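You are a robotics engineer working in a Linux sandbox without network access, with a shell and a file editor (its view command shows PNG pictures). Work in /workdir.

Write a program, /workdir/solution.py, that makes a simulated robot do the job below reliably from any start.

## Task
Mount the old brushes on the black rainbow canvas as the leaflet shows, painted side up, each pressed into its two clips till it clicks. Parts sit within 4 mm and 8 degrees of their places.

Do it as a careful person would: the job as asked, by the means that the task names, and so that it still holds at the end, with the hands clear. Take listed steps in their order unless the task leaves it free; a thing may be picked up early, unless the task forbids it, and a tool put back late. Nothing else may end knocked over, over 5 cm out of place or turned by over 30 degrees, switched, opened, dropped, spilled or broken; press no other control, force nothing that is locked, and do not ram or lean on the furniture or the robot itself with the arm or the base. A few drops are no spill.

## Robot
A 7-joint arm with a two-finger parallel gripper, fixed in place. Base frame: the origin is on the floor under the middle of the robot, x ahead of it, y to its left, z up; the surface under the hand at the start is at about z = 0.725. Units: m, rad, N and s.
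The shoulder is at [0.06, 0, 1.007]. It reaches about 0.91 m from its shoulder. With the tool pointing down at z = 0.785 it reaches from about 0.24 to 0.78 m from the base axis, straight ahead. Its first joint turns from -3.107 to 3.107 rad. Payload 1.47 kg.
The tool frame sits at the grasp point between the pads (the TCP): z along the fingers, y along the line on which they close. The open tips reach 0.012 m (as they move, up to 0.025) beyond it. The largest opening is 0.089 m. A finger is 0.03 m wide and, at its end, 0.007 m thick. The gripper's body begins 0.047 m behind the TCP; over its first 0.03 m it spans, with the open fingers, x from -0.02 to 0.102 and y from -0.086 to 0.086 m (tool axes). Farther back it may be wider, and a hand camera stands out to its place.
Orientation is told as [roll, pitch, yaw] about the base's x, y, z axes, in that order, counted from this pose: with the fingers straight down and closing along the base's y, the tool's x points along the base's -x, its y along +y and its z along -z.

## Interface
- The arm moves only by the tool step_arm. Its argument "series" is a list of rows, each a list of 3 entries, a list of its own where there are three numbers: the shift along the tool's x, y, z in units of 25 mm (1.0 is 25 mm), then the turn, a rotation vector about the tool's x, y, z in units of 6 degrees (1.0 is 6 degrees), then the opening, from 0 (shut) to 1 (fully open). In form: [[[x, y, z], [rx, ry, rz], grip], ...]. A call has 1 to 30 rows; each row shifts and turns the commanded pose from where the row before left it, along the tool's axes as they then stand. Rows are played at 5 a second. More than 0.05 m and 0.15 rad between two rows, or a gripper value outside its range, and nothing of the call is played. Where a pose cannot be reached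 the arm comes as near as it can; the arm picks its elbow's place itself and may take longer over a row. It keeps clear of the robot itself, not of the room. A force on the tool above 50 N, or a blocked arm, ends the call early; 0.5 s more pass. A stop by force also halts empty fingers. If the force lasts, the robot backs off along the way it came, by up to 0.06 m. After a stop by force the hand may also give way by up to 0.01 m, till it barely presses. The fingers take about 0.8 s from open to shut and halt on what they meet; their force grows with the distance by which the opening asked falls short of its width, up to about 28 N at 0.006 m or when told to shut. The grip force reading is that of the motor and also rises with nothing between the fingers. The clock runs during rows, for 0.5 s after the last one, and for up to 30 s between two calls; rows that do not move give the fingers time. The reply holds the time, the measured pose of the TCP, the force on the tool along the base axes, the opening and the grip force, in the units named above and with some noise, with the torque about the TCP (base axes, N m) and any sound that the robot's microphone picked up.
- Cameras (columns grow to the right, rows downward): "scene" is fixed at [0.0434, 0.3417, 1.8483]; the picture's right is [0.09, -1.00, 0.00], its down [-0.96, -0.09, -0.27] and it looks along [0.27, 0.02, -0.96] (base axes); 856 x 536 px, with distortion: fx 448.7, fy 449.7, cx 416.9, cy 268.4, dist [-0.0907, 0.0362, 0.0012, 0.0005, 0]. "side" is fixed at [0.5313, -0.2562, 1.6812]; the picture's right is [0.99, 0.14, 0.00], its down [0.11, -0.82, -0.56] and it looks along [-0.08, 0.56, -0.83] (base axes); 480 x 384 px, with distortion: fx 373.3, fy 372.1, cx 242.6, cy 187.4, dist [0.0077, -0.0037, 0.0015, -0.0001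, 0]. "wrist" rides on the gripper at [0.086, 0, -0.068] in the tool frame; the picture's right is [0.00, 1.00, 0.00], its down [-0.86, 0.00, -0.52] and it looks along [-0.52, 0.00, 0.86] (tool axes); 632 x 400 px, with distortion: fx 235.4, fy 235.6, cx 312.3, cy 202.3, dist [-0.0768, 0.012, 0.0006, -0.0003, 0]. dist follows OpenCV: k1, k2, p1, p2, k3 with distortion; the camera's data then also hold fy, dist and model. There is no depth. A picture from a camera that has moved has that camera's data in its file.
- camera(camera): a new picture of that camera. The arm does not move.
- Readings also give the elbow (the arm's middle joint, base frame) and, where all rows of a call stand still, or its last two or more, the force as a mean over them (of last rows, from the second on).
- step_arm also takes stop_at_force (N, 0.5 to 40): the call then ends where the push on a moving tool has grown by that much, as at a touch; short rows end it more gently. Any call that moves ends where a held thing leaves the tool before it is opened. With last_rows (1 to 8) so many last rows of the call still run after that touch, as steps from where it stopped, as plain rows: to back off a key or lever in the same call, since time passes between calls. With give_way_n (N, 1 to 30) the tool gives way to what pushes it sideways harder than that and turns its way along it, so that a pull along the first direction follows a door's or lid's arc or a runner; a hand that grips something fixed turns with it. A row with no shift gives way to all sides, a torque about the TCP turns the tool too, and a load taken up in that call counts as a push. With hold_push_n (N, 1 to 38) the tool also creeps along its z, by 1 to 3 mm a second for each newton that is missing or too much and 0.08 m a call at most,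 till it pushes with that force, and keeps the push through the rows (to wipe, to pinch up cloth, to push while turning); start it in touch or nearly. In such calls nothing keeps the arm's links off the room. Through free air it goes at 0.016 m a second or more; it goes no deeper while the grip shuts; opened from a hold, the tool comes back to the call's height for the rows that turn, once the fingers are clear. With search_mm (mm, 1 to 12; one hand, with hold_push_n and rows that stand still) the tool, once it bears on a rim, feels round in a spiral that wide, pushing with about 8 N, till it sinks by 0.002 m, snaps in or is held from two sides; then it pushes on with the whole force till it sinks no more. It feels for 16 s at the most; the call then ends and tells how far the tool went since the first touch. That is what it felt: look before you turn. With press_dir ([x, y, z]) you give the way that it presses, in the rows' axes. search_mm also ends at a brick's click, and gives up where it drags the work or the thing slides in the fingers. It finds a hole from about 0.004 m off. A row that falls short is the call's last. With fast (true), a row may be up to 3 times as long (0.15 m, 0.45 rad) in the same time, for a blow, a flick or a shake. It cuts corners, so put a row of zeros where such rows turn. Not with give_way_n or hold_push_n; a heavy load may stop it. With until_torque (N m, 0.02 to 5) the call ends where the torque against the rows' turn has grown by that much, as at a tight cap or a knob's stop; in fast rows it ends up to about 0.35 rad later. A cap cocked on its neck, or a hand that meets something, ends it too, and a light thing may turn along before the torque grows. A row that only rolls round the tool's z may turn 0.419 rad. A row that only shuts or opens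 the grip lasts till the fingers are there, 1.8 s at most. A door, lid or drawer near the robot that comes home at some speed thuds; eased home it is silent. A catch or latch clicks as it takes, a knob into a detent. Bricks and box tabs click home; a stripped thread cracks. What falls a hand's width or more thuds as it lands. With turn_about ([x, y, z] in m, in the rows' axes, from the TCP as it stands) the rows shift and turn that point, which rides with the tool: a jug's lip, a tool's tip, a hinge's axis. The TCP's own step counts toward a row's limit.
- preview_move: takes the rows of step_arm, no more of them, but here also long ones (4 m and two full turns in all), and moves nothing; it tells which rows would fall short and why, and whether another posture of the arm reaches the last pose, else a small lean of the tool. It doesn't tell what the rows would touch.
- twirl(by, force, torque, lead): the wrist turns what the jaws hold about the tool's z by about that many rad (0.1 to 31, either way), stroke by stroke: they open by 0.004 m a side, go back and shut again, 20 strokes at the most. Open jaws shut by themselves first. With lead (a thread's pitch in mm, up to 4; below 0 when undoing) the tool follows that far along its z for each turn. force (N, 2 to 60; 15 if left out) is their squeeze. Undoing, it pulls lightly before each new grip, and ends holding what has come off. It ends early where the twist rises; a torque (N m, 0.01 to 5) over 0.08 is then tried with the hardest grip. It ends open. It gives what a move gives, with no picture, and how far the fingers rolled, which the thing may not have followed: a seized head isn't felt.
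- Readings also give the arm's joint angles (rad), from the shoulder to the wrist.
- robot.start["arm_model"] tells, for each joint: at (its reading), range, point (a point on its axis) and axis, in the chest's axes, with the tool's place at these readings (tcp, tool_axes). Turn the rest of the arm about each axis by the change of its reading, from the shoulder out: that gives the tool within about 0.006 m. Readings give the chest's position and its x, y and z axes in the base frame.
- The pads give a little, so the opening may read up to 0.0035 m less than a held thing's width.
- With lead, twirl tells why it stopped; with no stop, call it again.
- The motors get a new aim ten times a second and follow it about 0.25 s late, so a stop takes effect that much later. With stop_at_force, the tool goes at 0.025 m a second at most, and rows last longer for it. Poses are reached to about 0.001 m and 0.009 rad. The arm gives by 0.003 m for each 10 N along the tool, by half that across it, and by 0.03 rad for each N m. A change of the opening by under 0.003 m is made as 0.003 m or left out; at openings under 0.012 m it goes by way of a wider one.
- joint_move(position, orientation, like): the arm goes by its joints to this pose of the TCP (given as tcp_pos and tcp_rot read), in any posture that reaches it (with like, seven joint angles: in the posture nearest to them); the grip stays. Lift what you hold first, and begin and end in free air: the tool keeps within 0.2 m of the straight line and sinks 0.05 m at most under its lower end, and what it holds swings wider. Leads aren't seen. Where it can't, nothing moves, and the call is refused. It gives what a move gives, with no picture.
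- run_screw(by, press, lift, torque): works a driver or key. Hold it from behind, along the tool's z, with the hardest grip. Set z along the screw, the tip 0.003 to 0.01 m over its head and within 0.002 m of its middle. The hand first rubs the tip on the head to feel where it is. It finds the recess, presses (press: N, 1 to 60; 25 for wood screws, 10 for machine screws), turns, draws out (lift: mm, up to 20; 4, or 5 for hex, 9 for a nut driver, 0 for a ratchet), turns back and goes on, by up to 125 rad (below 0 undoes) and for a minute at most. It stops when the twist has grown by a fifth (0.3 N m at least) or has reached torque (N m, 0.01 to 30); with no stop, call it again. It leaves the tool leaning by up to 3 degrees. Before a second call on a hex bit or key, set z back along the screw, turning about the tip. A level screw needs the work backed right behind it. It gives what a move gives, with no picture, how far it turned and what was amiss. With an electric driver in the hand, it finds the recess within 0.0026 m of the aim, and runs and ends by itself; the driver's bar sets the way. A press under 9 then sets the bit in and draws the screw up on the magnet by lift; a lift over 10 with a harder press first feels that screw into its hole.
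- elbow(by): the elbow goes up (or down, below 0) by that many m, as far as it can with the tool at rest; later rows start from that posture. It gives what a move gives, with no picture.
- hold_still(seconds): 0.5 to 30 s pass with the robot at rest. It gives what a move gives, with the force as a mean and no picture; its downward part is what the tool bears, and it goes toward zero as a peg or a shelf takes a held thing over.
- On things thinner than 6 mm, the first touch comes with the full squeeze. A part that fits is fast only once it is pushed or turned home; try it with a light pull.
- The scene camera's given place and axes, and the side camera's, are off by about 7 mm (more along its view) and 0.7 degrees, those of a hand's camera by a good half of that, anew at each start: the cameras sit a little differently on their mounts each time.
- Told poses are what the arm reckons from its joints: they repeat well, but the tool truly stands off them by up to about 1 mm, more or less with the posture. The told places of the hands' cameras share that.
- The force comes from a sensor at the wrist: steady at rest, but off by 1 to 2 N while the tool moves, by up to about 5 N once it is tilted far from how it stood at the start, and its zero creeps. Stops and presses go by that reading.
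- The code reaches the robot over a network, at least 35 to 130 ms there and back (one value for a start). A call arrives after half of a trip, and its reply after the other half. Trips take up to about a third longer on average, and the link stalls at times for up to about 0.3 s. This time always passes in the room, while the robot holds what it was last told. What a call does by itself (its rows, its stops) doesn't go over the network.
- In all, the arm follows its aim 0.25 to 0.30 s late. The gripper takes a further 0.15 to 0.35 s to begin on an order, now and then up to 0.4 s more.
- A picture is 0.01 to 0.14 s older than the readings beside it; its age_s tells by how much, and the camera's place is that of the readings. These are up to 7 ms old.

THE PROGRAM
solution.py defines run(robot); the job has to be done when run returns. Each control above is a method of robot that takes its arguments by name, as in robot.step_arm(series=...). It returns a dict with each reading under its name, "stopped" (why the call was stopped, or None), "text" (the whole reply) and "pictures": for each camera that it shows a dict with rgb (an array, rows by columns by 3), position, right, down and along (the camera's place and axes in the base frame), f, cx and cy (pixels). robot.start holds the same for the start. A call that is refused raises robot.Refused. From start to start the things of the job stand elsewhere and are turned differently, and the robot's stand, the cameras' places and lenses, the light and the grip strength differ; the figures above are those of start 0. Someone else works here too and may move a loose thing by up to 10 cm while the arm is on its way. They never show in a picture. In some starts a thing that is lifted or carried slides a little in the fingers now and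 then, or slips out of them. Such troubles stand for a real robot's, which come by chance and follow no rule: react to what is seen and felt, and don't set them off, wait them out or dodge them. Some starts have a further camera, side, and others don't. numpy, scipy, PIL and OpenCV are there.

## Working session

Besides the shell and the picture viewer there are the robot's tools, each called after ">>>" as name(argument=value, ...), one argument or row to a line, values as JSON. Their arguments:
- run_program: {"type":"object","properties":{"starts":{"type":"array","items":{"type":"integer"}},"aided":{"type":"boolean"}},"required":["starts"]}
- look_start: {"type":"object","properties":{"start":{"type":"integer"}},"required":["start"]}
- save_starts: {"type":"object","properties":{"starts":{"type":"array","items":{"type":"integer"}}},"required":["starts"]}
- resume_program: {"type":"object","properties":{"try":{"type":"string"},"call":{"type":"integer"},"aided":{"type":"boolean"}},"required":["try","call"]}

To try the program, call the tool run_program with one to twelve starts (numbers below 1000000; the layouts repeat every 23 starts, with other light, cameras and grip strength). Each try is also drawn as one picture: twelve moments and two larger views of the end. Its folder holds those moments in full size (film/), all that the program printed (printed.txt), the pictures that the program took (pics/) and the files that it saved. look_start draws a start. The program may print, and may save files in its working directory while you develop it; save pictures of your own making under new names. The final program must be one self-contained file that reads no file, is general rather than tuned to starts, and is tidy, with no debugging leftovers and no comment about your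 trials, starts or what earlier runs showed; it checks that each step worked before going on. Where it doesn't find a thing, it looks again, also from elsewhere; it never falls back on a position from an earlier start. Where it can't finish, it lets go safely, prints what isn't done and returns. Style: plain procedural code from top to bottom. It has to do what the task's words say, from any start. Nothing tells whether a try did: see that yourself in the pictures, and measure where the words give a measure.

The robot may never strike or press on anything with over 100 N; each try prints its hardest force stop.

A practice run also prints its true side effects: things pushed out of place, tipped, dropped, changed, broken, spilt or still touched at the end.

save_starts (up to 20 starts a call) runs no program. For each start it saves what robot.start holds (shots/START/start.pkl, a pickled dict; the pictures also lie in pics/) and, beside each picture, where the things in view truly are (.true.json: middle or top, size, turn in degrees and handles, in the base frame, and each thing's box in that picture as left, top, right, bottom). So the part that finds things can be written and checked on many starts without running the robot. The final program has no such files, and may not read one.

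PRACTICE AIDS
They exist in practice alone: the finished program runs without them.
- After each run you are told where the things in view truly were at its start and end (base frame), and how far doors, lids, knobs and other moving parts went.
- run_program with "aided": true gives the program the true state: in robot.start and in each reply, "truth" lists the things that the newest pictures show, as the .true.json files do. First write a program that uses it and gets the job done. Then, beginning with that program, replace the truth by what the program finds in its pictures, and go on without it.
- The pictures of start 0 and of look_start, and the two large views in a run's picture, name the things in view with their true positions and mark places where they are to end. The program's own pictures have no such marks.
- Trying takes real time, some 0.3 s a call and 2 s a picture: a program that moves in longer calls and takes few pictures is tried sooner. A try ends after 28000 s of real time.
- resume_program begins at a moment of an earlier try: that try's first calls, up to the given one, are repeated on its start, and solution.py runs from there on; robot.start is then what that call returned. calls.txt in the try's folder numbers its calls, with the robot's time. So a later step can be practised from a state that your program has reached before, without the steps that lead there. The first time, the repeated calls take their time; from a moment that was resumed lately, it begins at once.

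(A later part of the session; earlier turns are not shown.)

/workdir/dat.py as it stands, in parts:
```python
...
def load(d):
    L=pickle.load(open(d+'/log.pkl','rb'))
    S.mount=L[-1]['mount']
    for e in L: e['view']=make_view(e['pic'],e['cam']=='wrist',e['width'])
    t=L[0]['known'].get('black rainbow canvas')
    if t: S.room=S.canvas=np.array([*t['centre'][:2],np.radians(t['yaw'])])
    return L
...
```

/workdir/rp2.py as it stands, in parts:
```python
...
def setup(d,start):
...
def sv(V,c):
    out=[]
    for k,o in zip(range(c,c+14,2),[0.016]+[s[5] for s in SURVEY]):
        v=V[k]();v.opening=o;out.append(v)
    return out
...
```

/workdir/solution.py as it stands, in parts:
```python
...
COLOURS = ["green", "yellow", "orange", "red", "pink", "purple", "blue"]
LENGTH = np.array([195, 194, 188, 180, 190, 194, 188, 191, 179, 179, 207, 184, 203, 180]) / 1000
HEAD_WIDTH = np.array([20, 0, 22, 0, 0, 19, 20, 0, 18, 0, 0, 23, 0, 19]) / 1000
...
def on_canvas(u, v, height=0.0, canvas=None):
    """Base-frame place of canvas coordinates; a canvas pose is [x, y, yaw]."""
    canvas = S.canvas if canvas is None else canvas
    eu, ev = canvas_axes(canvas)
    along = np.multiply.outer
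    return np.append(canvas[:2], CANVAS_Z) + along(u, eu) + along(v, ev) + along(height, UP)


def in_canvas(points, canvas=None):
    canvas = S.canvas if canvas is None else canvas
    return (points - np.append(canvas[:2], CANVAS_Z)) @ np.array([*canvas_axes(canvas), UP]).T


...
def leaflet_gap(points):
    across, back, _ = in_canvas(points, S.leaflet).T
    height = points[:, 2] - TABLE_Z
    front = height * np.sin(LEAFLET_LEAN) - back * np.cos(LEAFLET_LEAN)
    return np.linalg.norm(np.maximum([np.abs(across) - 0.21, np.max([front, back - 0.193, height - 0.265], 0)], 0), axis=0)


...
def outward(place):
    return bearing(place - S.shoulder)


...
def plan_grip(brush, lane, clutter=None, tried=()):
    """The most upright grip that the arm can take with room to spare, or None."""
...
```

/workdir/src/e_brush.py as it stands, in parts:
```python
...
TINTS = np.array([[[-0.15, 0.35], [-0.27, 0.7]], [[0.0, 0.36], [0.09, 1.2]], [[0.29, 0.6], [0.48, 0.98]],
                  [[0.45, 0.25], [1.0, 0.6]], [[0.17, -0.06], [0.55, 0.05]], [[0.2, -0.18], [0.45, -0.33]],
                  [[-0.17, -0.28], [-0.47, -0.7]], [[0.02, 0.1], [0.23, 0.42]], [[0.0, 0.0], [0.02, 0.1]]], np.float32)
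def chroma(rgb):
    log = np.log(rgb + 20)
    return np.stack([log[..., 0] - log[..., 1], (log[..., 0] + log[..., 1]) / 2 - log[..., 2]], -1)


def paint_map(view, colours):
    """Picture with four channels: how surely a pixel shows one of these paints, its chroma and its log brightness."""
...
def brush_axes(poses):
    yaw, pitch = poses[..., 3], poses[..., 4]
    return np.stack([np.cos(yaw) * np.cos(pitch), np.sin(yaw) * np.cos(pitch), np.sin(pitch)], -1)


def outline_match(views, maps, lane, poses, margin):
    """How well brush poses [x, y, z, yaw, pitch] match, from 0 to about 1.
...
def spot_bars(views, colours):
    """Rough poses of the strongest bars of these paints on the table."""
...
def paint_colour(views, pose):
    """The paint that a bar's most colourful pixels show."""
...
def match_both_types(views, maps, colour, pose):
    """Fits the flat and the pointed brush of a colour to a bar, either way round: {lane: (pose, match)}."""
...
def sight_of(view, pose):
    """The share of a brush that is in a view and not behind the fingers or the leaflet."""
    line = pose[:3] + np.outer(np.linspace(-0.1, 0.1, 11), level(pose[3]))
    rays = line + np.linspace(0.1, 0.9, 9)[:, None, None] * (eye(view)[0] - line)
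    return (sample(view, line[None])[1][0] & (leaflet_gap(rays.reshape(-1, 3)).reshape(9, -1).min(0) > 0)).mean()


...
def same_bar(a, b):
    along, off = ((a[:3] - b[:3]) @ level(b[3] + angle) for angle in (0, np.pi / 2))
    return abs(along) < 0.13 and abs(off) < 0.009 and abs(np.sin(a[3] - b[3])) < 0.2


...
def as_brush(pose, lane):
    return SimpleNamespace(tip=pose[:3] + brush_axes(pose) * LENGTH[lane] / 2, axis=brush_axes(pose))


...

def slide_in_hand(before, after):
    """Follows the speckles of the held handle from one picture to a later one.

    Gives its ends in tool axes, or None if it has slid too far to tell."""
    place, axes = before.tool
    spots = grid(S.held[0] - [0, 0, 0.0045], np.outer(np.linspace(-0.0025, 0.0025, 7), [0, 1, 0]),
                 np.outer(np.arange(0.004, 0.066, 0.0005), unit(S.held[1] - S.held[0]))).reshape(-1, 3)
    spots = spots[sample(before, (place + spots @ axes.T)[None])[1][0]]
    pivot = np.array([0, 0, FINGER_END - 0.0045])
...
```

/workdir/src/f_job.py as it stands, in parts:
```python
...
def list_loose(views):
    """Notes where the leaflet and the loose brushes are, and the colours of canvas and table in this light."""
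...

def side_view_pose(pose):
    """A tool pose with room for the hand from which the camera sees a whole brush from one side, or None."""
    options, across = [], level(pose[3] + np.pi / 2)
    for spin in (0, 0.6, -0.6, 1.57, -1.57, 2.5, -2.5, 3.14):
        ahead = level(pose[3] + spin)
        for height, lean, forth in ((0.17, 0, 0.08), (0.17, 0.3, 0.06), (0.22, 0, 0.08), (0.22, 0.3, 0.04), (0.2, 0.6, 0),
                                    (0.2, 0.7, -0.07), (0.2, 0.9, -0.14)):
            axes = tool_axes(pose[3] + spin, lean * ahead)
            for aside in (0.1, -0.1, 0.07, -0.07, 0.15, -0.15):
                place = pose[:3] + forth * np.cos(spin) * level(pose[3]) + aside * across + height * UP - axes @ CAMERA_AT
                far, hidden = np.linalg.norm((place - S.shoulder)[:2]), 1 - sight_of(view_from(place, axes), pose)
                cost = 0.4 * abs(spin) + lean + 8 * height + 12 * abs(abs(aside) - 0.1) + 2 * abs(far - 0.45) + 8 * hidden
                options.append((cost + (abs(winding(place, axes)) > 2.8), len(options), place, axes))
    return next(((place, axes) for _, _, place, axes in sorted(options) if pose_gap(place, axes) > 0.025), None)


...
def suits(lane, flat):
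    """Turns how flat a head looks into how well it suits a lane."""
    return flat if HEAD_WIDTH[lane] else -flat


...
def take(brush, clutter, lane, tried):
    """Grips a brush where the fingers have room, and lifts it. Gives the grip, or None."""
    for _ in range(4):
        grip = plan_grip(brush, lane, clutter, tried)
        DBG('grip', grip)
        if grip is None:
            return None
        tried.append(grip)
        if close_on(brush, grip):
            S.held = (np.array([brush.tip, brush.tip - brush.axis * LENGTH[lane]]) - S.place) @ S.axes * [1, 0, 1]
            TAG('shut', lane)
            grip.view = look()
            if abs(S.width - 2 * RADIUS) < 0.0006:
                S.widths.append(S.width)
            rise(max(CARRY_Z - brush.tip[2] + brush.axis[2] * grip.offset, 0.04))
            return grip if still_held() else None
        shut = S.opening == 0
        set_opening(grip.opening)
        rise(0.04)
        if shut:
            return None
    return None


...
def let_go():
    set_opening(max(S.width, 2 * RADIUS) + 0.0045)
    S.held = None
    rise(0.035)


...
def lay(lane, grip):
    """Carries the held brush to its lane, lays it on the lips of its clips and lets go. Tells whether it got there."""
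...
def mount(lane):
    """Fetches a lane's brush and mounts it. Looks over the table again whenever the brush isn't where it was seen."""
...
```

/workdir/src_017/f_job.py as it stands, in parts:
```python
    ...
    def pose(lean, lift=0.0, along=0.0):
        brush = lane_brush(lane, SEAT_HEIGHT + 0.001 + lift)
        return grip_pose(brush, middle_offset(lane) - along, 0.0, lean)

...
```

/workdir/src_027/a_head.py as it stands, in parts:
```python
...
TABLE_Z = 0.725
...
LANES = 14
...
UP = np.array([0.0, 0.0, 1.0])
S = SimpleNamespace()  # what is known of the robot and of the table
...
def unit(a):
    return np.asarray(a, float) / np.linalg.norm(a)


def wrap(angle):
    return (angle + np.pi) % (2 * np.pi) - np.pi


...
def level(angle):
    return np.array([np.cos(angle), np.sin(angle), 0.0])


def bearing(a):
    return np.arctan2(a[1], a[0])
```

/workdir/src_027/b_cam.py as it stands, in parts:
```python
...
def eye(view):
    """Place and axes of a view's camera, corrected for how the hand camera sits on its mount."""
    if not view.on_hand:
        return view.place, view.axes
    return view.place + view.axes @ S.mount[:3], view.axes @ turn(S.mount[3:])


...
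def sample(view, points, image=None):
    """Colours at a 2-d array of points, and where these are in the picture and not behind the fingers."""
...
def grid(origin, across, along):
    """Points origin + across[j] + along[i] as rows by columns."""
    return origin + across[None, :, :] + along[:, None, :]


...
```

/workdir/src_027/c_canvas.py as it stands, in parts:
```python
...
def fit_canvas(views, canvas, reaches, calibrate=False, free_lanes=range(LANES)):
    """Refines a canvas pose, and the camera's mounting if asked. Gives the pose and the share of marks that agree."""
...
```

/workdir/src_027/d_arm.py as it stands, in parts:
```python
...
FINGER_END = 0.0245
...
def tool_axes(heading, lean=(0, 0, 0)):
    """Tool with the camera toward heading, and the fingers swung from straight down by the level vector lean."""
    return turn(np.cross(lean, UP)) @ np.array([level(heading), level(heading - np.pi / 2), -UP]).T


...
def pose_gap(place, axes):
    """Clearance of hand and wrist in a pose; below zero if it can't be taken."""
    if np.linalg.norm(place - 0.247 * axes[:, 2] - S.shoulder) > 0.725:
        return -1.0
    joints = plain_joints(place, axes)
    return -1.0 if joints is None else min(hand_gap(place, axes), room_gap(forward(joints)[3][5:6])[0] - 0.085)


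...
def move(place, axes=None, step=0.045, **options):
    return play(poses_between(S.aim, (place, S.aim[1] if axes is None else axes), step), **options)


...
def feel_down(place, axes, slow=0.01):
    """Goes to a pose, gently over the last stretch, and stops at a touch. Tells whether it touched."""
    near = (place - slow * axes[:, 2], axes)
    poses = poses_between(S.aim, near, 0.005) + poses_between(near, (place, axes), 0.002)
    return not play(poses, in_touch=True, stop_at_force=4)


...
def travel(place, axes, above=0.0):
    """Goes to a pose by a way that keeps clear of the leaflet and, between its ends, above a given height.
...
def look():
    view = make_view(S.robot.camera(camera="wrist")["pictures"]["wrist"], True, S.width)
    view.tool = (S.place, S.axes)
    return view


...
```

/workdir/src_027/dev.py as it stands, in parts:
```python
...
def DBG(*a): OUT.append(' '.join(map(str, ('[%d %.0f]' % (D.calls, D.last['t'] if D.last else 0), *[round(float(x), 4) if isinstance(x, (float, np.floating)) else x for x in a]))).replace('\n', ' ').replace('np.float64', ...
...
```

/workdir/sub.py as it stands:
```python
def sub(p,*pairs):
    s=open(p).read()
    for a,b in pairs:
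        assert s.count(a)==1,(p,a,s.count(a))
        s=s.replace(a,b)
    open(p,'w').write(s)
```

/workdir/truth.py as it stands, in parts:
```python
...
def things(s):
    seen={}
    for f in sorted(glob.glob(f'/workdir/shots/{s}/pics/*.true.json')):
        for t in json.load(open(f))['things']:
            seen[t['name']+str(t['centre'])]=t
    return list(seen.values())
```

```bash
cd /workdir && python clean.py >/dev/null && cat > rp5.py <<'E'
from rp2 import *
np.set_printoptions(precision=2)
def shares(views,pose):
    points = grid(pose[:3], np.outer(np.linspace(-0.004, 0.004, 5), level(pose[3] + np.pi / 2)), np.outer(np.linspace(-0.08, 0.08, 60), brush_axes(pose)))
    samples = [sample(view, points) for view in views]
    tint = np.concatenate([chroma(rgb[seen]) - S.cast for rgb, seen in samples] + [np.zeros((1, 2))])
    vivid = np.linalg.norm(tint - TINTS[7, 0] - np.outer(np.clip(tint[:, 1] - 0.1, 0, 0.3), [0.65, 1]), axis=1)
    hues=bearing(tint[vivid >= np.percentile(vivid, 70)].T)
    return np.bincount(np.abs(wrap(bearing(TINTS[:7].mean(1).T)[:, None] - hues)).argmin(0),minlength=7)/len(hues)
V=setup('runs/027_start147',147)
list_loose(sv(V,sorted(V)[1]))
for c in (58,72,86,100,114,496):
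    S.mounted=[0] if c<400 else [0]+list(range(2,14))
    vs=sv(V,c); S.canvas=fit_canvas(vs[:1],S.canvas,(0.016,0.01,0.005,0.003),free_lanes=[1])[0]
    print(c)
    for bar in spot_bars(vs,[0])[:2]:
        merit = [sight_of(view, bar) ** 3 / np.linalg.norm(eye(view)[0] - bar[:3]) for view in vs]
        chosen = [vs[i] for i in np.argsort(merit)[::-1][:3] if merit[i] >= 0.3 * max(merit)]
        f=match_both_types(chosen,[paint_map(v,[0]) for v in chosen],0,bar);p,m=max(f.values(),key=lambda x:x[1])
        print('  bar',bar,paint_colour(chosen,bar),shares(chosen,bar),'fit',p,round(m,2),paint_colour(chosen,p),shares(chosen,p))
E
python rp5.py; sed -n '/^def paint_colour/,/^def flatness/p' src/e_brush.py; sed -n '/^def examine/,/^def close_on/p;/^def mount(/,/^def seen_mounted/p;/^def mount_all/,$p' src/f_job.py
```

```text
58
  bar [0.46 0.23 0.75 1.44 0.  ] 1 [0.65 0.02 0.01 0.31 0.   0.   0.  ] fit [0.46 0.24 0.75 1.48 0.04] 0.58 1 [0.75 0.01 0.   0.23 0.   0.   0.01]
  bar [ 0.47  0.13  0.75 -1.31  0.  ] 0 [0.93 0.07 0.   0.   0.   0.   0.  ] fit [0.46 0.19 0.75 1.52 0.03] 0.4 0 [1. 0. 0. 0. 0. 0. 0.]
72
  bar [0.46 0.23 0.75 1.44 0.  ] 1 [0.68 0.02 0.02 0.29 0.   0.   0.  ] fit [0.46 0.24 0.75 1.53 0.02] 0.74 0 [1. 0. 0. 0. 0. 0. 0.]
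  bar [ 0.47  0.13  0.75 -1.31  0.  ] 0 [0.93 0.07 0.   0.   0.   0.   0.  ] fit [ 0.46  0.21  0.74  1.46 -0.16] 0.44 0 [0.94 0.02 0.02 0.03 0.   0.   0.  ]
86
  bar [0.46 0.23 0.75 1.44 0.  ] 1 [0.67 0.02 0.02 0.29 0.   0.   0.  ] fit [0.46 0.24 0.75 1.52 0.05] 0.68 0 [0.97 0.   0.   0.02 0.   0.   0.  ]
  bar [ 0.47  0.14  0.73 -1.44  0.  ] 0 [0.94 0.06 0.   0.   0.   0.   0.  ] fit [ 0.46  0.24  0.74  1.51 -0.01] 0.61 0 [0.99 0.01 0.   0.01 0.   0.   0.  ]
100
  bar [0.46 0.23 0.75 1.44 0.  ] 1 [0.7  0.01 0.03 0.27 0.   0.   0.  ] fit [0.46 0.24 0.75 1.48 0.04] 0.6 1 [0.76 0.   0.01 0.23 0.   0.   0.  ]
  bar [ 0.47  0.13  0.75 -1.31  0.  ] 0 [0.98 0.02 0.   0.   0.   0.   0.  ] fit [ 0.46  0.19  0.75  1.47 -0.09] 0.45 0 [0.95 0.   0.01 0.04 0.   0.   0.  ]
114
  bar [0.46 0.23 0.75 1.44 0.  ] 1 [0.68 0.01 0.03 0.28 0.   0.   0.  ] fit [0.46 0.24 0.75 1.48 0.04] 0.57 1 [0.72 0.01 0.02 0.24 0.   0.   0.01]
  bar [ 0.47  0.13  0.75 -1.31  0.  ] 0 [0.93 0.07 0.   0.   0.   0.   0.  ] fit [ 0.46  0.2   0.75  1.46 -0.13] 0.45 0 [0.96 0.02 0.01 0.02 0.   0.   0.  ]
496
  bar [ 0.47  0.23  0.75 -1.56  0.  ] 0 [1. 0. 0. 0. 0. 0. 0.] fit [0.46 0.25 0.75 1.67 0.  ] 0.78 0 [1. 0. 0. 0. 0. 0. 0.]
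  bar [ 0.45  0.23  0.75 -1.3   0.  ] 0 [0.93 0.06 0.   0.   0.   0.   0.01] fit [0.47 0.22 0.75 1.64 0.01] 0.54 0 [1. 0. 0. 0. 0. 0. 0.]
def paint_colour(views, pose):
    """The paint that a bar's most colourful pixels show."""
    points = grid(pose[:3], np.outer(np.linspace(-0.004, 0.004, 5), level(pose[3] + np.pi / 2)),
                  np.outer(np.linspace(-0.08, 0.08, 60), brush_axes(pose)))
    samples = [sample(view, points) for view in views]
    tint = np.concatenate([chroma(rgb[seen]) - S.cast for rgb, seen in samples] + [np.zeros((1, 2))])
    vivid = np.linalg.norm(tint - TINTS[7, 0] - np.outer(np.clip(tint[:, 1] - 0.1, 0, 0.3), [0.65, 1]), axis=1)
    hue = bearing(tint[vivid >= np.percentile(vivid, 70)].mean(0))
    return int(np.abs(wrap(bearing(TINTS[:7].mean(1).T) - hue)).argmin())


def match_both_types(views, maps, colour, pose):
    """Fits the flat and the pointed brush of a colour to a bar, either way round: {lane: (pose, match)}."""
    fits = {}
    for lane in (2 * colour, 2 * colour + 1):
        for flip in (0, np.pi):
            poses = np.array([pose + [*(slide * level(pose[3] + swing)), swing + flip, 0]
                              for slide in np.arange(-0.072, 0.073, 0.004) for swing in (-0.06, -0.03, 0, 0.03, 0.06)])
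            first = poses[outline_match(views, maps, lane, poses, 0.004).argmax()]
            margins = [0.004] * 3 + [0.003] * 3 + [0.002] * 4
            fit, match = fit_brush(views, maps, lane, first, [0.005, 0.005, 0.008, 0.03, 0.1], margins)
            match += 0.2 * right_way_round(views, lane, fit) - 0.1
            if lane not in fits or match > fits[lane][1]:
                fits[lane] = (fit, match)
    return fits


def sight_of(view, pose):
    """The share of a brush that is in a view and not behind the fingers or the leaflet."""
    line = pose[:3] + np.outer(np.linspace(-0.1, 0.1, 11), level(pose[3]))
    rays = line + np.linspace(0.1, 0.9, 9)[:, None, None] * (eye(view)[0] - line)
    return (sample(view, line[None])[1][0] & (leaflet_gap(rays.reshape(-1, 3)).reshape(9, -1).min(0) > 0)).mean()


def spot_brushes(views, colours, known=()):
    """Adds to the known loose brushes those of these colours: their fits as either type, and how flat their heads look."""
    found, maps = [], {}
    for bar in spot_bars(views, colours):
        merit = [sight_of(view, bar) ** 3 / np.linalg.norm(eye(view)[0] - bar[:3]) for view in views]
        chosen = [i for i in np.argsort(merit)[::-1][:3] if merit[i] >= 0.3 * max(merit)]
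        colour = paint_colour([views[i] for i in chosen], bar)
        if colour in colours:
            maps.update({(i, colour): paint_map(views[i], [colour]) for i in chosen if (i, colour) not in maps})
            fits = match_both_types([views[i] for i in chosen], [maps[i, colour] for i in chosen], colour, bar)
            pose, match = max(fits.values(), key=lambda fit: fit[1])
            found.append(SimpleNamespace(colour=colour, fits=fits, flatness=flatness(fits), pose=pose, match=match))
    brushes = list(known)
    for brush in sorted(found, key=lambda brush: -brush.match):
        listed = any(same_bar(brush.pose, other.pose) for other in brushes)
        if brush.match > 0.28 and not listed and not is_mounted(brush.pose):
            brushes.append(brush)
    return brushes


def flatness(fits):
def examine(found, lane, least_match):
    """Looks at a found brush from its side and from above.

    Gives its place and the clutter beside it, or None if it isn't there, or isn't the brush for this lane."""
    spot, last_of_colour = side_view_pose(found.fits[lane][0]), lane ^ 1 in S.mounted
    if spot is None:
        return None
    S.opening = 0.0
    travel(*spot)
    TAG('side', lane)
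    side = look()
    fits = see_again(side, lane, found.fits[lane][0])
    pose, match = max(fits.values(), key=lambda fit: fit[1])
    DBG('side', match, flatness(fits), found.flatness, PERR(fits[lane][0], lane))
    if match < least_match - 0.1 or paint_colour([side], pose) != lane // 2:
        return None
    found.fits, found.flatness = fits, flatness(fits)
    grip = plan_grip(as_brush(fits[lane][0], lane), lane)
    if grip is None or (suits(lane, found.flatness) < -0.07 and not last_of_colour):
        return None
    TAG('hover', lane)
    views = [side, look_down(as_brush(fits[lane][0], lane), grip)]
    fits = {kind: see_in_depth(views, kind, fit[0]) for kind, fit in fits.items()}
    found.flatness, (pose, match) = flatness(fits), fits[lane]
    DBG('hover', match, found.flatness, PERR(pose, lane), right_way_round(views, lane, pose))
    if right_way_round(views, lane, pose) < -0.1:
        pose, match = see_in_depth(views, lane, pose * [1, 1, 1, 1, -1] + [0, 0, 0, np.pi, 0])
    if match < least_match or is_mounted(pose) or (suits(lane, found.flatness) < 0.012 and not last_of_colour):
        return None
    return as_brush(pose, lane), clutter_beside(views[1], as_brush(pose, lane), lane)


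def seek(lane, least_match):
    """Examines the loose brushes of a lane's colour, the likeliest first. Gives the first that suits, or None."""
    same = [brush for brush in S.loose if brush.colour == lane // 2]
    for found in sorted(same, key=lambda brush: -suits(lane, brush.flatness) - min(brush.match, 0.5))[:3]:
        sight = examine(found, lane, least_match)
        if sight:
            S.loose = [brush for brush in S.loose if brush is not found]
            return sight
    return None


def close_on(brush, grip):
def mount(lane):
    """Fetches a lane's brush and mounts it. Looks over the table again whenever the brush isn't where it was seen."""
    S.lane, tried = lane, []
    for attempt in range(5):
        if abs(S.joints[2]) > 0.9:
            go_home()
        S.clicked = False
        sight = seek(lane, 0.47 - 0.04 * attempt)
        grip = sight and take(*sight, lane, tried)
        if grip:
            tried = []
            if lay(lane, grip) and seat(lane):
                return True
        elif S.clicked and inspect(lane):
            return True
        S.setbacks += 1
        if S.setbacks > 16:
            raise GiveUp("Too much has gone wrong to go on safely.")
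        TAG('survey', lane)
        list_loose(survey(overview_canvas(), 0.03 * (attempt % 3 - 1) * (attempt > 0)))
    return False


def seen_mounted(view, lane):
def mount_all():
    """Goes through the lanes in the leaflet's order, checks them in a picture and returns to those that are left."""
    for _ in range(2):
        for lane in range(LANES):
            if lane not in S.mounted and mount(lane):
                S.mounted.append(lane)
            DBG('LANE', lane, lane in S.mounted)
        TAG('end', -1)
        view = overview_canvas()
        S.mounted = [lane for lane in S.mounted if seen_mounted(view, lane)]
        if len(S.mounted) == LANES:
            break


def run(robot):
    try:
        begin(robot)
        find_canvas()
        mount_all()
        go_home()
    except (GiveUp, robot.Refused) as trouble:
        print("Stopped:", trouble)
        S.aim = (S.place, S.axes)
        put_down()
    for lane in range(LANES):
        if lane not in S.mounted:
            kind = "flat" if HEAD_WIDTH[lane] else "pointed"
            print(f"Not done: the {kind} {COLOURS[lane // 2]} brush is not in its clips.")
```

```bash
cd /workdir && ls shots | tr '\n' ' '; cat reach.py | head -40; cat truth.py | head -30; ls shots/0/ shots/0/pics
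```

```text
0 1 10 11 12 13 14 15 16 17 18 19 2 20 21 22 3 4 5 6 7 8 9 from geo import *
from truth import *
exec(open('kin.py').read())
for s in range(23):
    st=pickle.load(open(f'shots/{s}/start.pkl','rb'));K=Kin(st)
    if s==0:
        print(K.fk([0]*7)[0],K.fk([0]*7)[3])
        for r in (0.22,0.24,0.26,0.3,0.7,0.74,0.76,0.78,0.79,0.8):
            for z in (0.75,0.77,0.85,0.95): print(r,z,*K.ik(np.array([r,0,z]),RR(0,0,180)))
    for t in things(s):
        if not t['name'].endswith('brush'):continue
        a=np.radians(t['yaw']);h=np.array([-np.sin(a),np.cos(a),0]);c=np.array(t['centre'])
        rad=np.array([c[0]-0.06,c[1],0]);rr=np.linalg.norm(rad);rad/=rr
        for lean in range(0,50,2):
            R=rodr(np.cross(rad,[0,0,1])*np.radians(lean))@np.array([h,np.cross([0,0,-1],h),[0,0,-1]]).T
            q,e=K.ik(c-R[:,2]*0.019,R)
            if e<1e-3 and q[3]>0.55:break
        if lean or abs(q[6])>2.7 or q[3]>3: print(s,t['name'],'r %.3f'%rr,'lean',lean,'ang to radial %.0f'%np.degrees(np.arccos(h@rad)),q.round(2))
import json,glob,numpy as np
def things(s):
    seen={}
    for f in sorted(glob.glob(f'/workdir/shots/{s}/pics/*.true.json')):
        for t in json.load(open(f))['things']:
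            seen[t['name']+str(t['centre'])]=t
    return list(seen.values())
shots/0/:
pics
start.pkl

shots/0/pics:
000_scene.json
000_scene.png
000_scene.true.json
000_side.json
000_side.png
000_side.true.json
000_wrist.json
000_wrist.png
000_wrist.true.json
```

```bash
cd /workdir && cat > mc1.py <<'E'
import pickle,sys
from solution import *
from truth import things
rng=np.random.default_rng(1);np.set_printoptions(precision=2,suppress=True,linewidth=200)
NAMES = [('flat ' if HEAD_WIDTH[i] else 'pointed ') + COLOURS[i // 2] + ' brush' for i in range(14)]
def layout(s):
    st=pickle.load(open(f'shots/{s}/start.pkl','rb'))
    S.model = {key: np.array(st["arm_model"][key], float) for key in ("at", "point", "axis", "tcp", "tool_axes")}
    S.model["axis"] /= np.linalg.norm(S.model["axis"], axis=1, keepdims=True)
    S.chest = np.array(st["chest position"], float); S.shoulder = S.chest + S.model["point"][1];S.held=None
    T={t['name']:t for t in things(s)}
    c=T['black rainbow canvas'];S.canvas=S.room=np.array([*c['centre'][:2],np.radians(c['yaw'])])
    l=T.get('brush picture leaflet')
    S.leaflet=np.append(on_canvas(0,0.18)[:2],S.canvas[2]) if l is None else np.append((np.array(l['centre'])-0.095*level(np.radians(l['yaw']+90)))[:2],np.radians(l['yaw']))
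    return T
def cases(n=3):
    for s in range(23):
        T=layout(s)
        for lane,name in enumerate(NAMES):
            if name not in T: continue
            for k in range(n):
                t=T[name];c=np.array(t['centre'])+rng.uniform(0.05,0.1)*level(rng.uniform(0,7));c[2]=0.731
                a=level(np.radians(t['yaw']+90+rng.uniform(-12,12)))
                pts=c+np.outer(np.linspace(-0.09,0.09,7),a);u,v,_=in_canvas(pts).T
                if ((np.abs(u)<0.212)&(np.abs(v)<0.136)).any() or leaflet_gap(pts).min()<0.01 or v.min()<-0.2 or v.max()>0.37 or np.abs(u).max()>0.56: continue
                yield s,lane,SimpleNamespace(tip=c+a*LENGTH[lane]/2,axis=a),c
if __name__=='__main__':
    n=bad=poor=0
    for s,lane,b,c in cases():
        n+=1;g=plan_grip(b,lane)
        if g is None or g.cost>45:
            bad+=g is None;poor+=g is not None
            away=level(bearing(b.axis)+np.pi/2);away*=np.sign(away@(c-S.shoulder));res=[]
            for d in (0.03,0.06):
                g2=plan_grip(SimpleNamespace(tip=b.tip-d*away,axis=b.axis),lane);res.append(g2 and round(float(g2.cost)))
            print(s,lane,in_canvas(c)[:2],'r %.3f'%np.linalg.norm((c-S.shoulder)[:2]),'ang %.0f'%np.degrees(wrap(bearing(b.axis)-outward(c))),'gap %.2f'%leaflet_gap(c[None])[0],g and (round(float(g.cost)),round(np.degrees(g.pitch)),round(np.degrees(g.roll))),res,flush=True)
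    print(n,bad,poor)
E
time python mc1.py
```

```text
0 5 [-0.38  0.21] r 0.811 ang 72 gap 0.17 (49, 6, -20) [18, 8]
0 10 [0.31 0.26] r 0.825 ang 92 gap 0.10 None [53, 26]
0 12 [-0.42  0.24] r 0.856 ang 58 gap 0.21 (92, 12, -24) [45, 26]
0 12 [-0.35  0.26] r 0.842 ang 65 gap 0.14 (79, 12, -22) [37, 18]
1 4 [0.44 0.24] r 0.801 ang 1 gap 0.23 None [None, None]
2 10 [0.43 0.26] r 0.851 ang 136 gap 0.22 (65, -18, -16) [41, 25]
4 4 [0.41 0.23] r 0.826 ang -51 gap 0.24 (51, 6, 18) [29, 17]
4 8 [0.43 0.31] r 0.902 ang -67 gap 0.26 None [None, None]
5 5 [-0.34  0.29] r 0.818 ang 77 gap 0.13 (68, 12, -22) [25, 9]
6 4 [0.39 0.28] r 0.833 ang -53 gap 0.18 (62, 6, 20) [34, 22]
8 4 [0.38 0.34] r 0.871 ang -49 gap 0.17 None [None, 51]
9 4 [0.41 0.33] r 0.882 ang -65 gap 0.20 None [None, 62]
11 8 [0.37 0.26] r 0.827 ang -88 gap 0.16 None [35, 12]
11 8 [0.44 0.24] r 0.837 ang -72 gap 0.23 None [49, 18]
11 8 [0.44 0.23] r 0.826 ang -86 gap 0.23 None [35, 12]
11 12 [-0.35  0.26] r 0.837 ang 65 gap 0.14 (66, 12, -20) [37, 15]
13 4 [0.38 0.24] r 0.847 ang -83 gap 0.17 None [66, 25]
13 4 [0.31 0.23] r 0.818 ang -82 gap 0.10 (66, 12, 22) [25, 9]
13 4 [0.42 0.18] r 0.821 ang -68 gap 0.21 (55, 12, 18) [23, 12]
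13 5 [-0.41  0.26] r 0.891 ang -124 gap 0.20 None [None, 73]
13 5 [-0.33  0.28] r 0.877 ang -128 gap 0.12 None [None, 54]
13 12 [-0.41  0.21] r 0.847 ang 40 gap 0.20 (55, 12, -18) [29, 24]
15 1 [-0.45  0.24] r 0.846 ang 44 gap 0.24 (55, 12, -18) [32, 24]
16 4 [0.4  0.25] r 0.852 ang -62 gap 0.19 None [62, 29]
16 10 [0.35 0.27] r 0.830 ang 110 gap 0.14 None [47, 17]
18 12 [-0.47  0.23] r 0.854 ang 112 gap 0.26 None [57, 27]
19 5 [-0.39  0.23] r 0.817 ang 17 gap 0.19 None [51, 34]
19 5 [-0.39  0.29] r 0.868 ang 7 gap 0.18 None [None, None]
19 5 [-0.37  0.29] r 0.855 ang 20 gap 0.16 None [None, None]
19 11 [0.33 0.29] r 0.825 ang -63 gap 0.12 None [32, 12]
692 18 12
real	1m1.635s
user	1m0.728s
sys	0m0.115s
```

```bash
cd /workdir && python - <<'E'
from sub import sub
sub('src/e_brush.py',
('"""The paint that a bar\'s most colourful pixels show."""','"""The paint that most of a bar\'s colourful pixels show."""'),
("""    hue = bearing(tint[vivid >= np.percentile(vivid, 70)].mean(0))
    return int(np.abs(wrap(bearing(TINTS[:7].mean(1).T) - hue)).argmin())
""","""    hues = bearing(tint[vivid >= np.percentile(vivid, 70)].T)
    return int(np.bincount(np.abs(wrap(bearing(TINTS[:7].mean(1).T) - hues[:, None])).argmin(1)).argmax())
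"""),
("""    found, maps = [], {}
    for bar in spot_bars""","""    found, maps = list(known), {}
    for bar in spot_bars"""),
("    brushes = list(known)\n","    brushes = []\n"),
("def slide_in_hand(before, after):",'''def gripped_as_seen(view, lane):
    """Tells whether the brush between the fingers lies where it was seen, and not some way along from there."""
    tip, head = S.place + S.held @ S.axes.T
    axis, slides = unit(tip - head), np.arange(-0.11, 0.111, 0.002)
    poses = np.array([[*((tip + head) / 2 + slide * axis + aside * S.axes[:, 1]), bearing(axis) + swing, np.arcsin(axis[2])]
                      for slide in slides for aside in (-0.001, 0, 0.001) for swing in (-0.02, 0, 0.02)])
    match = outline_match([view], [paint_map(view, [lane // 2])], lane, poses, 0.002).reshape(len(slides), -1).max(1)
    DBG('as seen', match[np.abs(slides) < 0.005].max(), match.max(), slides[match.argmax()] * 1000)
    return match[np.abs(slides) < 0.005].max() > match.max() - 0.1


def slide_in_hand(before, after):'''))
sub('src/f_job.py',
('''def examine(found, lane, least_match):
    """Looks at a found brush from its side and from above.

    Gives its place and the clutter beside it, or None if it isn't there, or isn't the brush for this lane."""
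    spot, last_of_colour = side_view_pose(found.fits[lane][0]), lane ^ 1 in S.mounted
''','''def examine(found, lane, least_match, only_one):
    """Looks at a found brush from its side and from above; its type counts unless it is the only one in question.

    Gives its place and the clutter beside it, or None if it isn't there, or isn't the brush for this lane."""
    spot = side_view_pose(found.fits[lane][0])
'''),
('''    grip = plan_grip(as_brush(fits[lane][0], lane), lane)
    if grip is None or (suits(lane, found.flatness) < -0.07 and not last_of_colour):
        return None
''','''    if suits(lane, found.flatness) < -0.07 and not only_one:
        return None
    grip = plan_grip(as_brush(fits[lane][0], lane), lane)
    if grip is None:
        draw_in(as_brush(fits[lane][0], lane), lane)
        return None
'''),
("< 0.012 and not last_of_colour","< 0.012 and not only_one"),
('''def seek(lane, least_match):
    """Examines the loose brushes of a lane's colour, the likeliest first. Gives the first that suits, or None."""
    same = [brush for brush in S.loose if brush.colour == lane // 2]
    for found in sorted(same, key=lambda brush: -suits(lane, brush.flatness) - min(brush.match, 0.5))[:3]:
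        sight = examine(found, lane, least_match)
''','''def seek(lane, least_match, twins):
    """Examines the loose brushes of a lane's colour, the likeliest first. Gives the first that suits, or None.

    It passes over those that lie where the colour's other brush is known to be."""
    same = [brush for brush in S.loose if brush.colour == lane // 2]
    wanted = [brush for brush in same if not any(same_bar(brush.pose, twin.pose) for twin in twins)]
    for found in sorted(wanted, key=lambda brush: -suits(lane, brush.flatness) - min(brush.match, 0.5))[:3]:
        sight = examine(found, lane, least_match, lane ^ 1 in S.mounted or len(wanted) < len(same))
'''),
('''def side_view_pose(pose):''','''def draw_in(brush, lane):
    """Sweeps a brush that lies too far off for a good grip sideways along the table, with the fingers parted behind it."""
    middle, away = brush.tip - brush.axis * LENGTH[lane] / 2, level(bearing(brush.axis) + np.pi / 2)
    away *= np.sign(away @ (middle - S.shoulder))
    behind = np.append((middle + 0.035 * away)[:2], TABLE_Z)
    if np.linalg.norm((middle - S.shoulder)[:2]) < 0.7 or leaflet_gap(behind[None])[0] < 0.04:
        return
    for way in (0.03, 0.05, 0.07, 0.09):
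        grip = plan_grip(SimpleNamespace(tip=brush.tip - way * away, axis=brush.axis), lane)
        if grip and grip.cost < 35:
            break
    for lean in np.arange(0.2, 1.05, 0.1):
        axes, stroke = tool_axes(bearing(away), lean * away), (way + 0.029 - 0.008 * np.tan(lean)) * away
        place = behind - axes @ [-0.015, 0, FINGER_END]
        if min(pose_gap(spot, axes) for spot in (place + 0.04 * UP, place - 0.006 * UP, place - stroke)) > 0.005:
            S.opening = 0.05
            DBG('draw in', way, lean, middle)
            if travel(place + 0.04 * UP, axes) and feel_down(place - 0.006 * UP, axes) and S.place[2] < place[2] + 0.003:
                DBG('on table', (S.place - place) * 1000)
                move(S.place + 0.001 * UP)
                move(S.aim[0] - stroke, step=0.005, stop_at_force=4)
                DBG('swept', (S.place - place) * 1000, S.force)
            move(S.aim[0] + 0.01 * away, step=0.005)
            move(S.aim[0] + 0.05 * UP, step=0.02)
            return


def side_view_pose(pose):'''),
('''        if grip is None:
            return None
        tried.append(grip)
''','''        if grip is None or (len(tried) == 2 and abs(grip.roll) > 0.3 and brush.tip[2] < REST_Z):
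            tried += [grip] if grip else []
            draw_in(brush, lane)
            return None
        tried.append(grip)
'''),
('''            grip.view = look()
''','''            grip.view = look()
            if len(tried) < 4 and not gripped_as_seen(grip.view, lane):
                let_go()
                return None
'''),
('''    S.lane, tried = lane, []
''','''    S.lane, tried, twins = lane, [], []
'''),
("sight = seek(lane, 0.47 - 0.04 * attempt)","sight = seek(lane, 0.47 - 0.04 * attempt, twins)"),
('''            tried = []
            if lay(''','''            tried = []
            if not twins and lane ^ 1 not in S.mounted:
                twins = [brush for brush in S.loose if brush.colour == lane // 2 and brush.match > 0.42][:1]
            if lay('''),
("S.setbacks > 16","S.setbacks > 20"),
('''    for _ in range(2):
        for lane in range(LANES):
            if lane not in S.mounted and mount(lane):
                S.mounted.append(lane)
''','''    for first_round in (True, False, False):
        failed = None
        for lane in range(LANES):
            # Rolling a brush takes room on its right, so the lane beside a failed one waits for the next round.
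            if lane in S.mounted or (first_round and failed == lane - 1):
                continue
            if mount(lane):
                S.mounted.append(lane)
            else:
                failed = lane
'''))
E
python clean.py; sed -n '/^def take/,/^def still_held/p' src/f_job.py
```

```text
undefined set()
S set only set() S never set set()
1463 lines; longest 125 over 130: 0
def take(brush, clutter, lane, tried):
    """Grips a brush where the fingers have room, and lifts it. Gives the grip, or None."""
    for _ in range(4):
        grip = plan_grip(brush, lane, clutter, tried)
        DBG('grip', grip)
        if grip is None or (len(tried) == 2 and abs(grip.roll) > 0.3 and brush.tip[2] < REST_Z):
            tried += [grip] if grip else []
            draw_in(brush, lane)
            return None
        tried.append(grip)
        if close_on(brush, grip):
            S.held = (np.array([brush.tip, brush.tip - brush.axis * LENGTH[lane]]) - S.place) @ S.axes * [1, 0, 1]
            TAG('shut', lane)
            grip.view = look()
            if len(tried) < 4 and not gripped_as_seen(grip.view, lane):
                let_go()
                return None
            if abs(S.width - 2 * RADIUS) < 0.0006:
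                S.widths.append(S.width)
            rise(max(CARRY_Z - brush.tip[2] + brush.axis[2] * grip.offset, 0.04))
            return grip if still_held() else None
        shut = S.opening == 0
        set_opening(grip.opening)
        rise(0.04)
        if shut:
            return None
    return None


def still_held():
```

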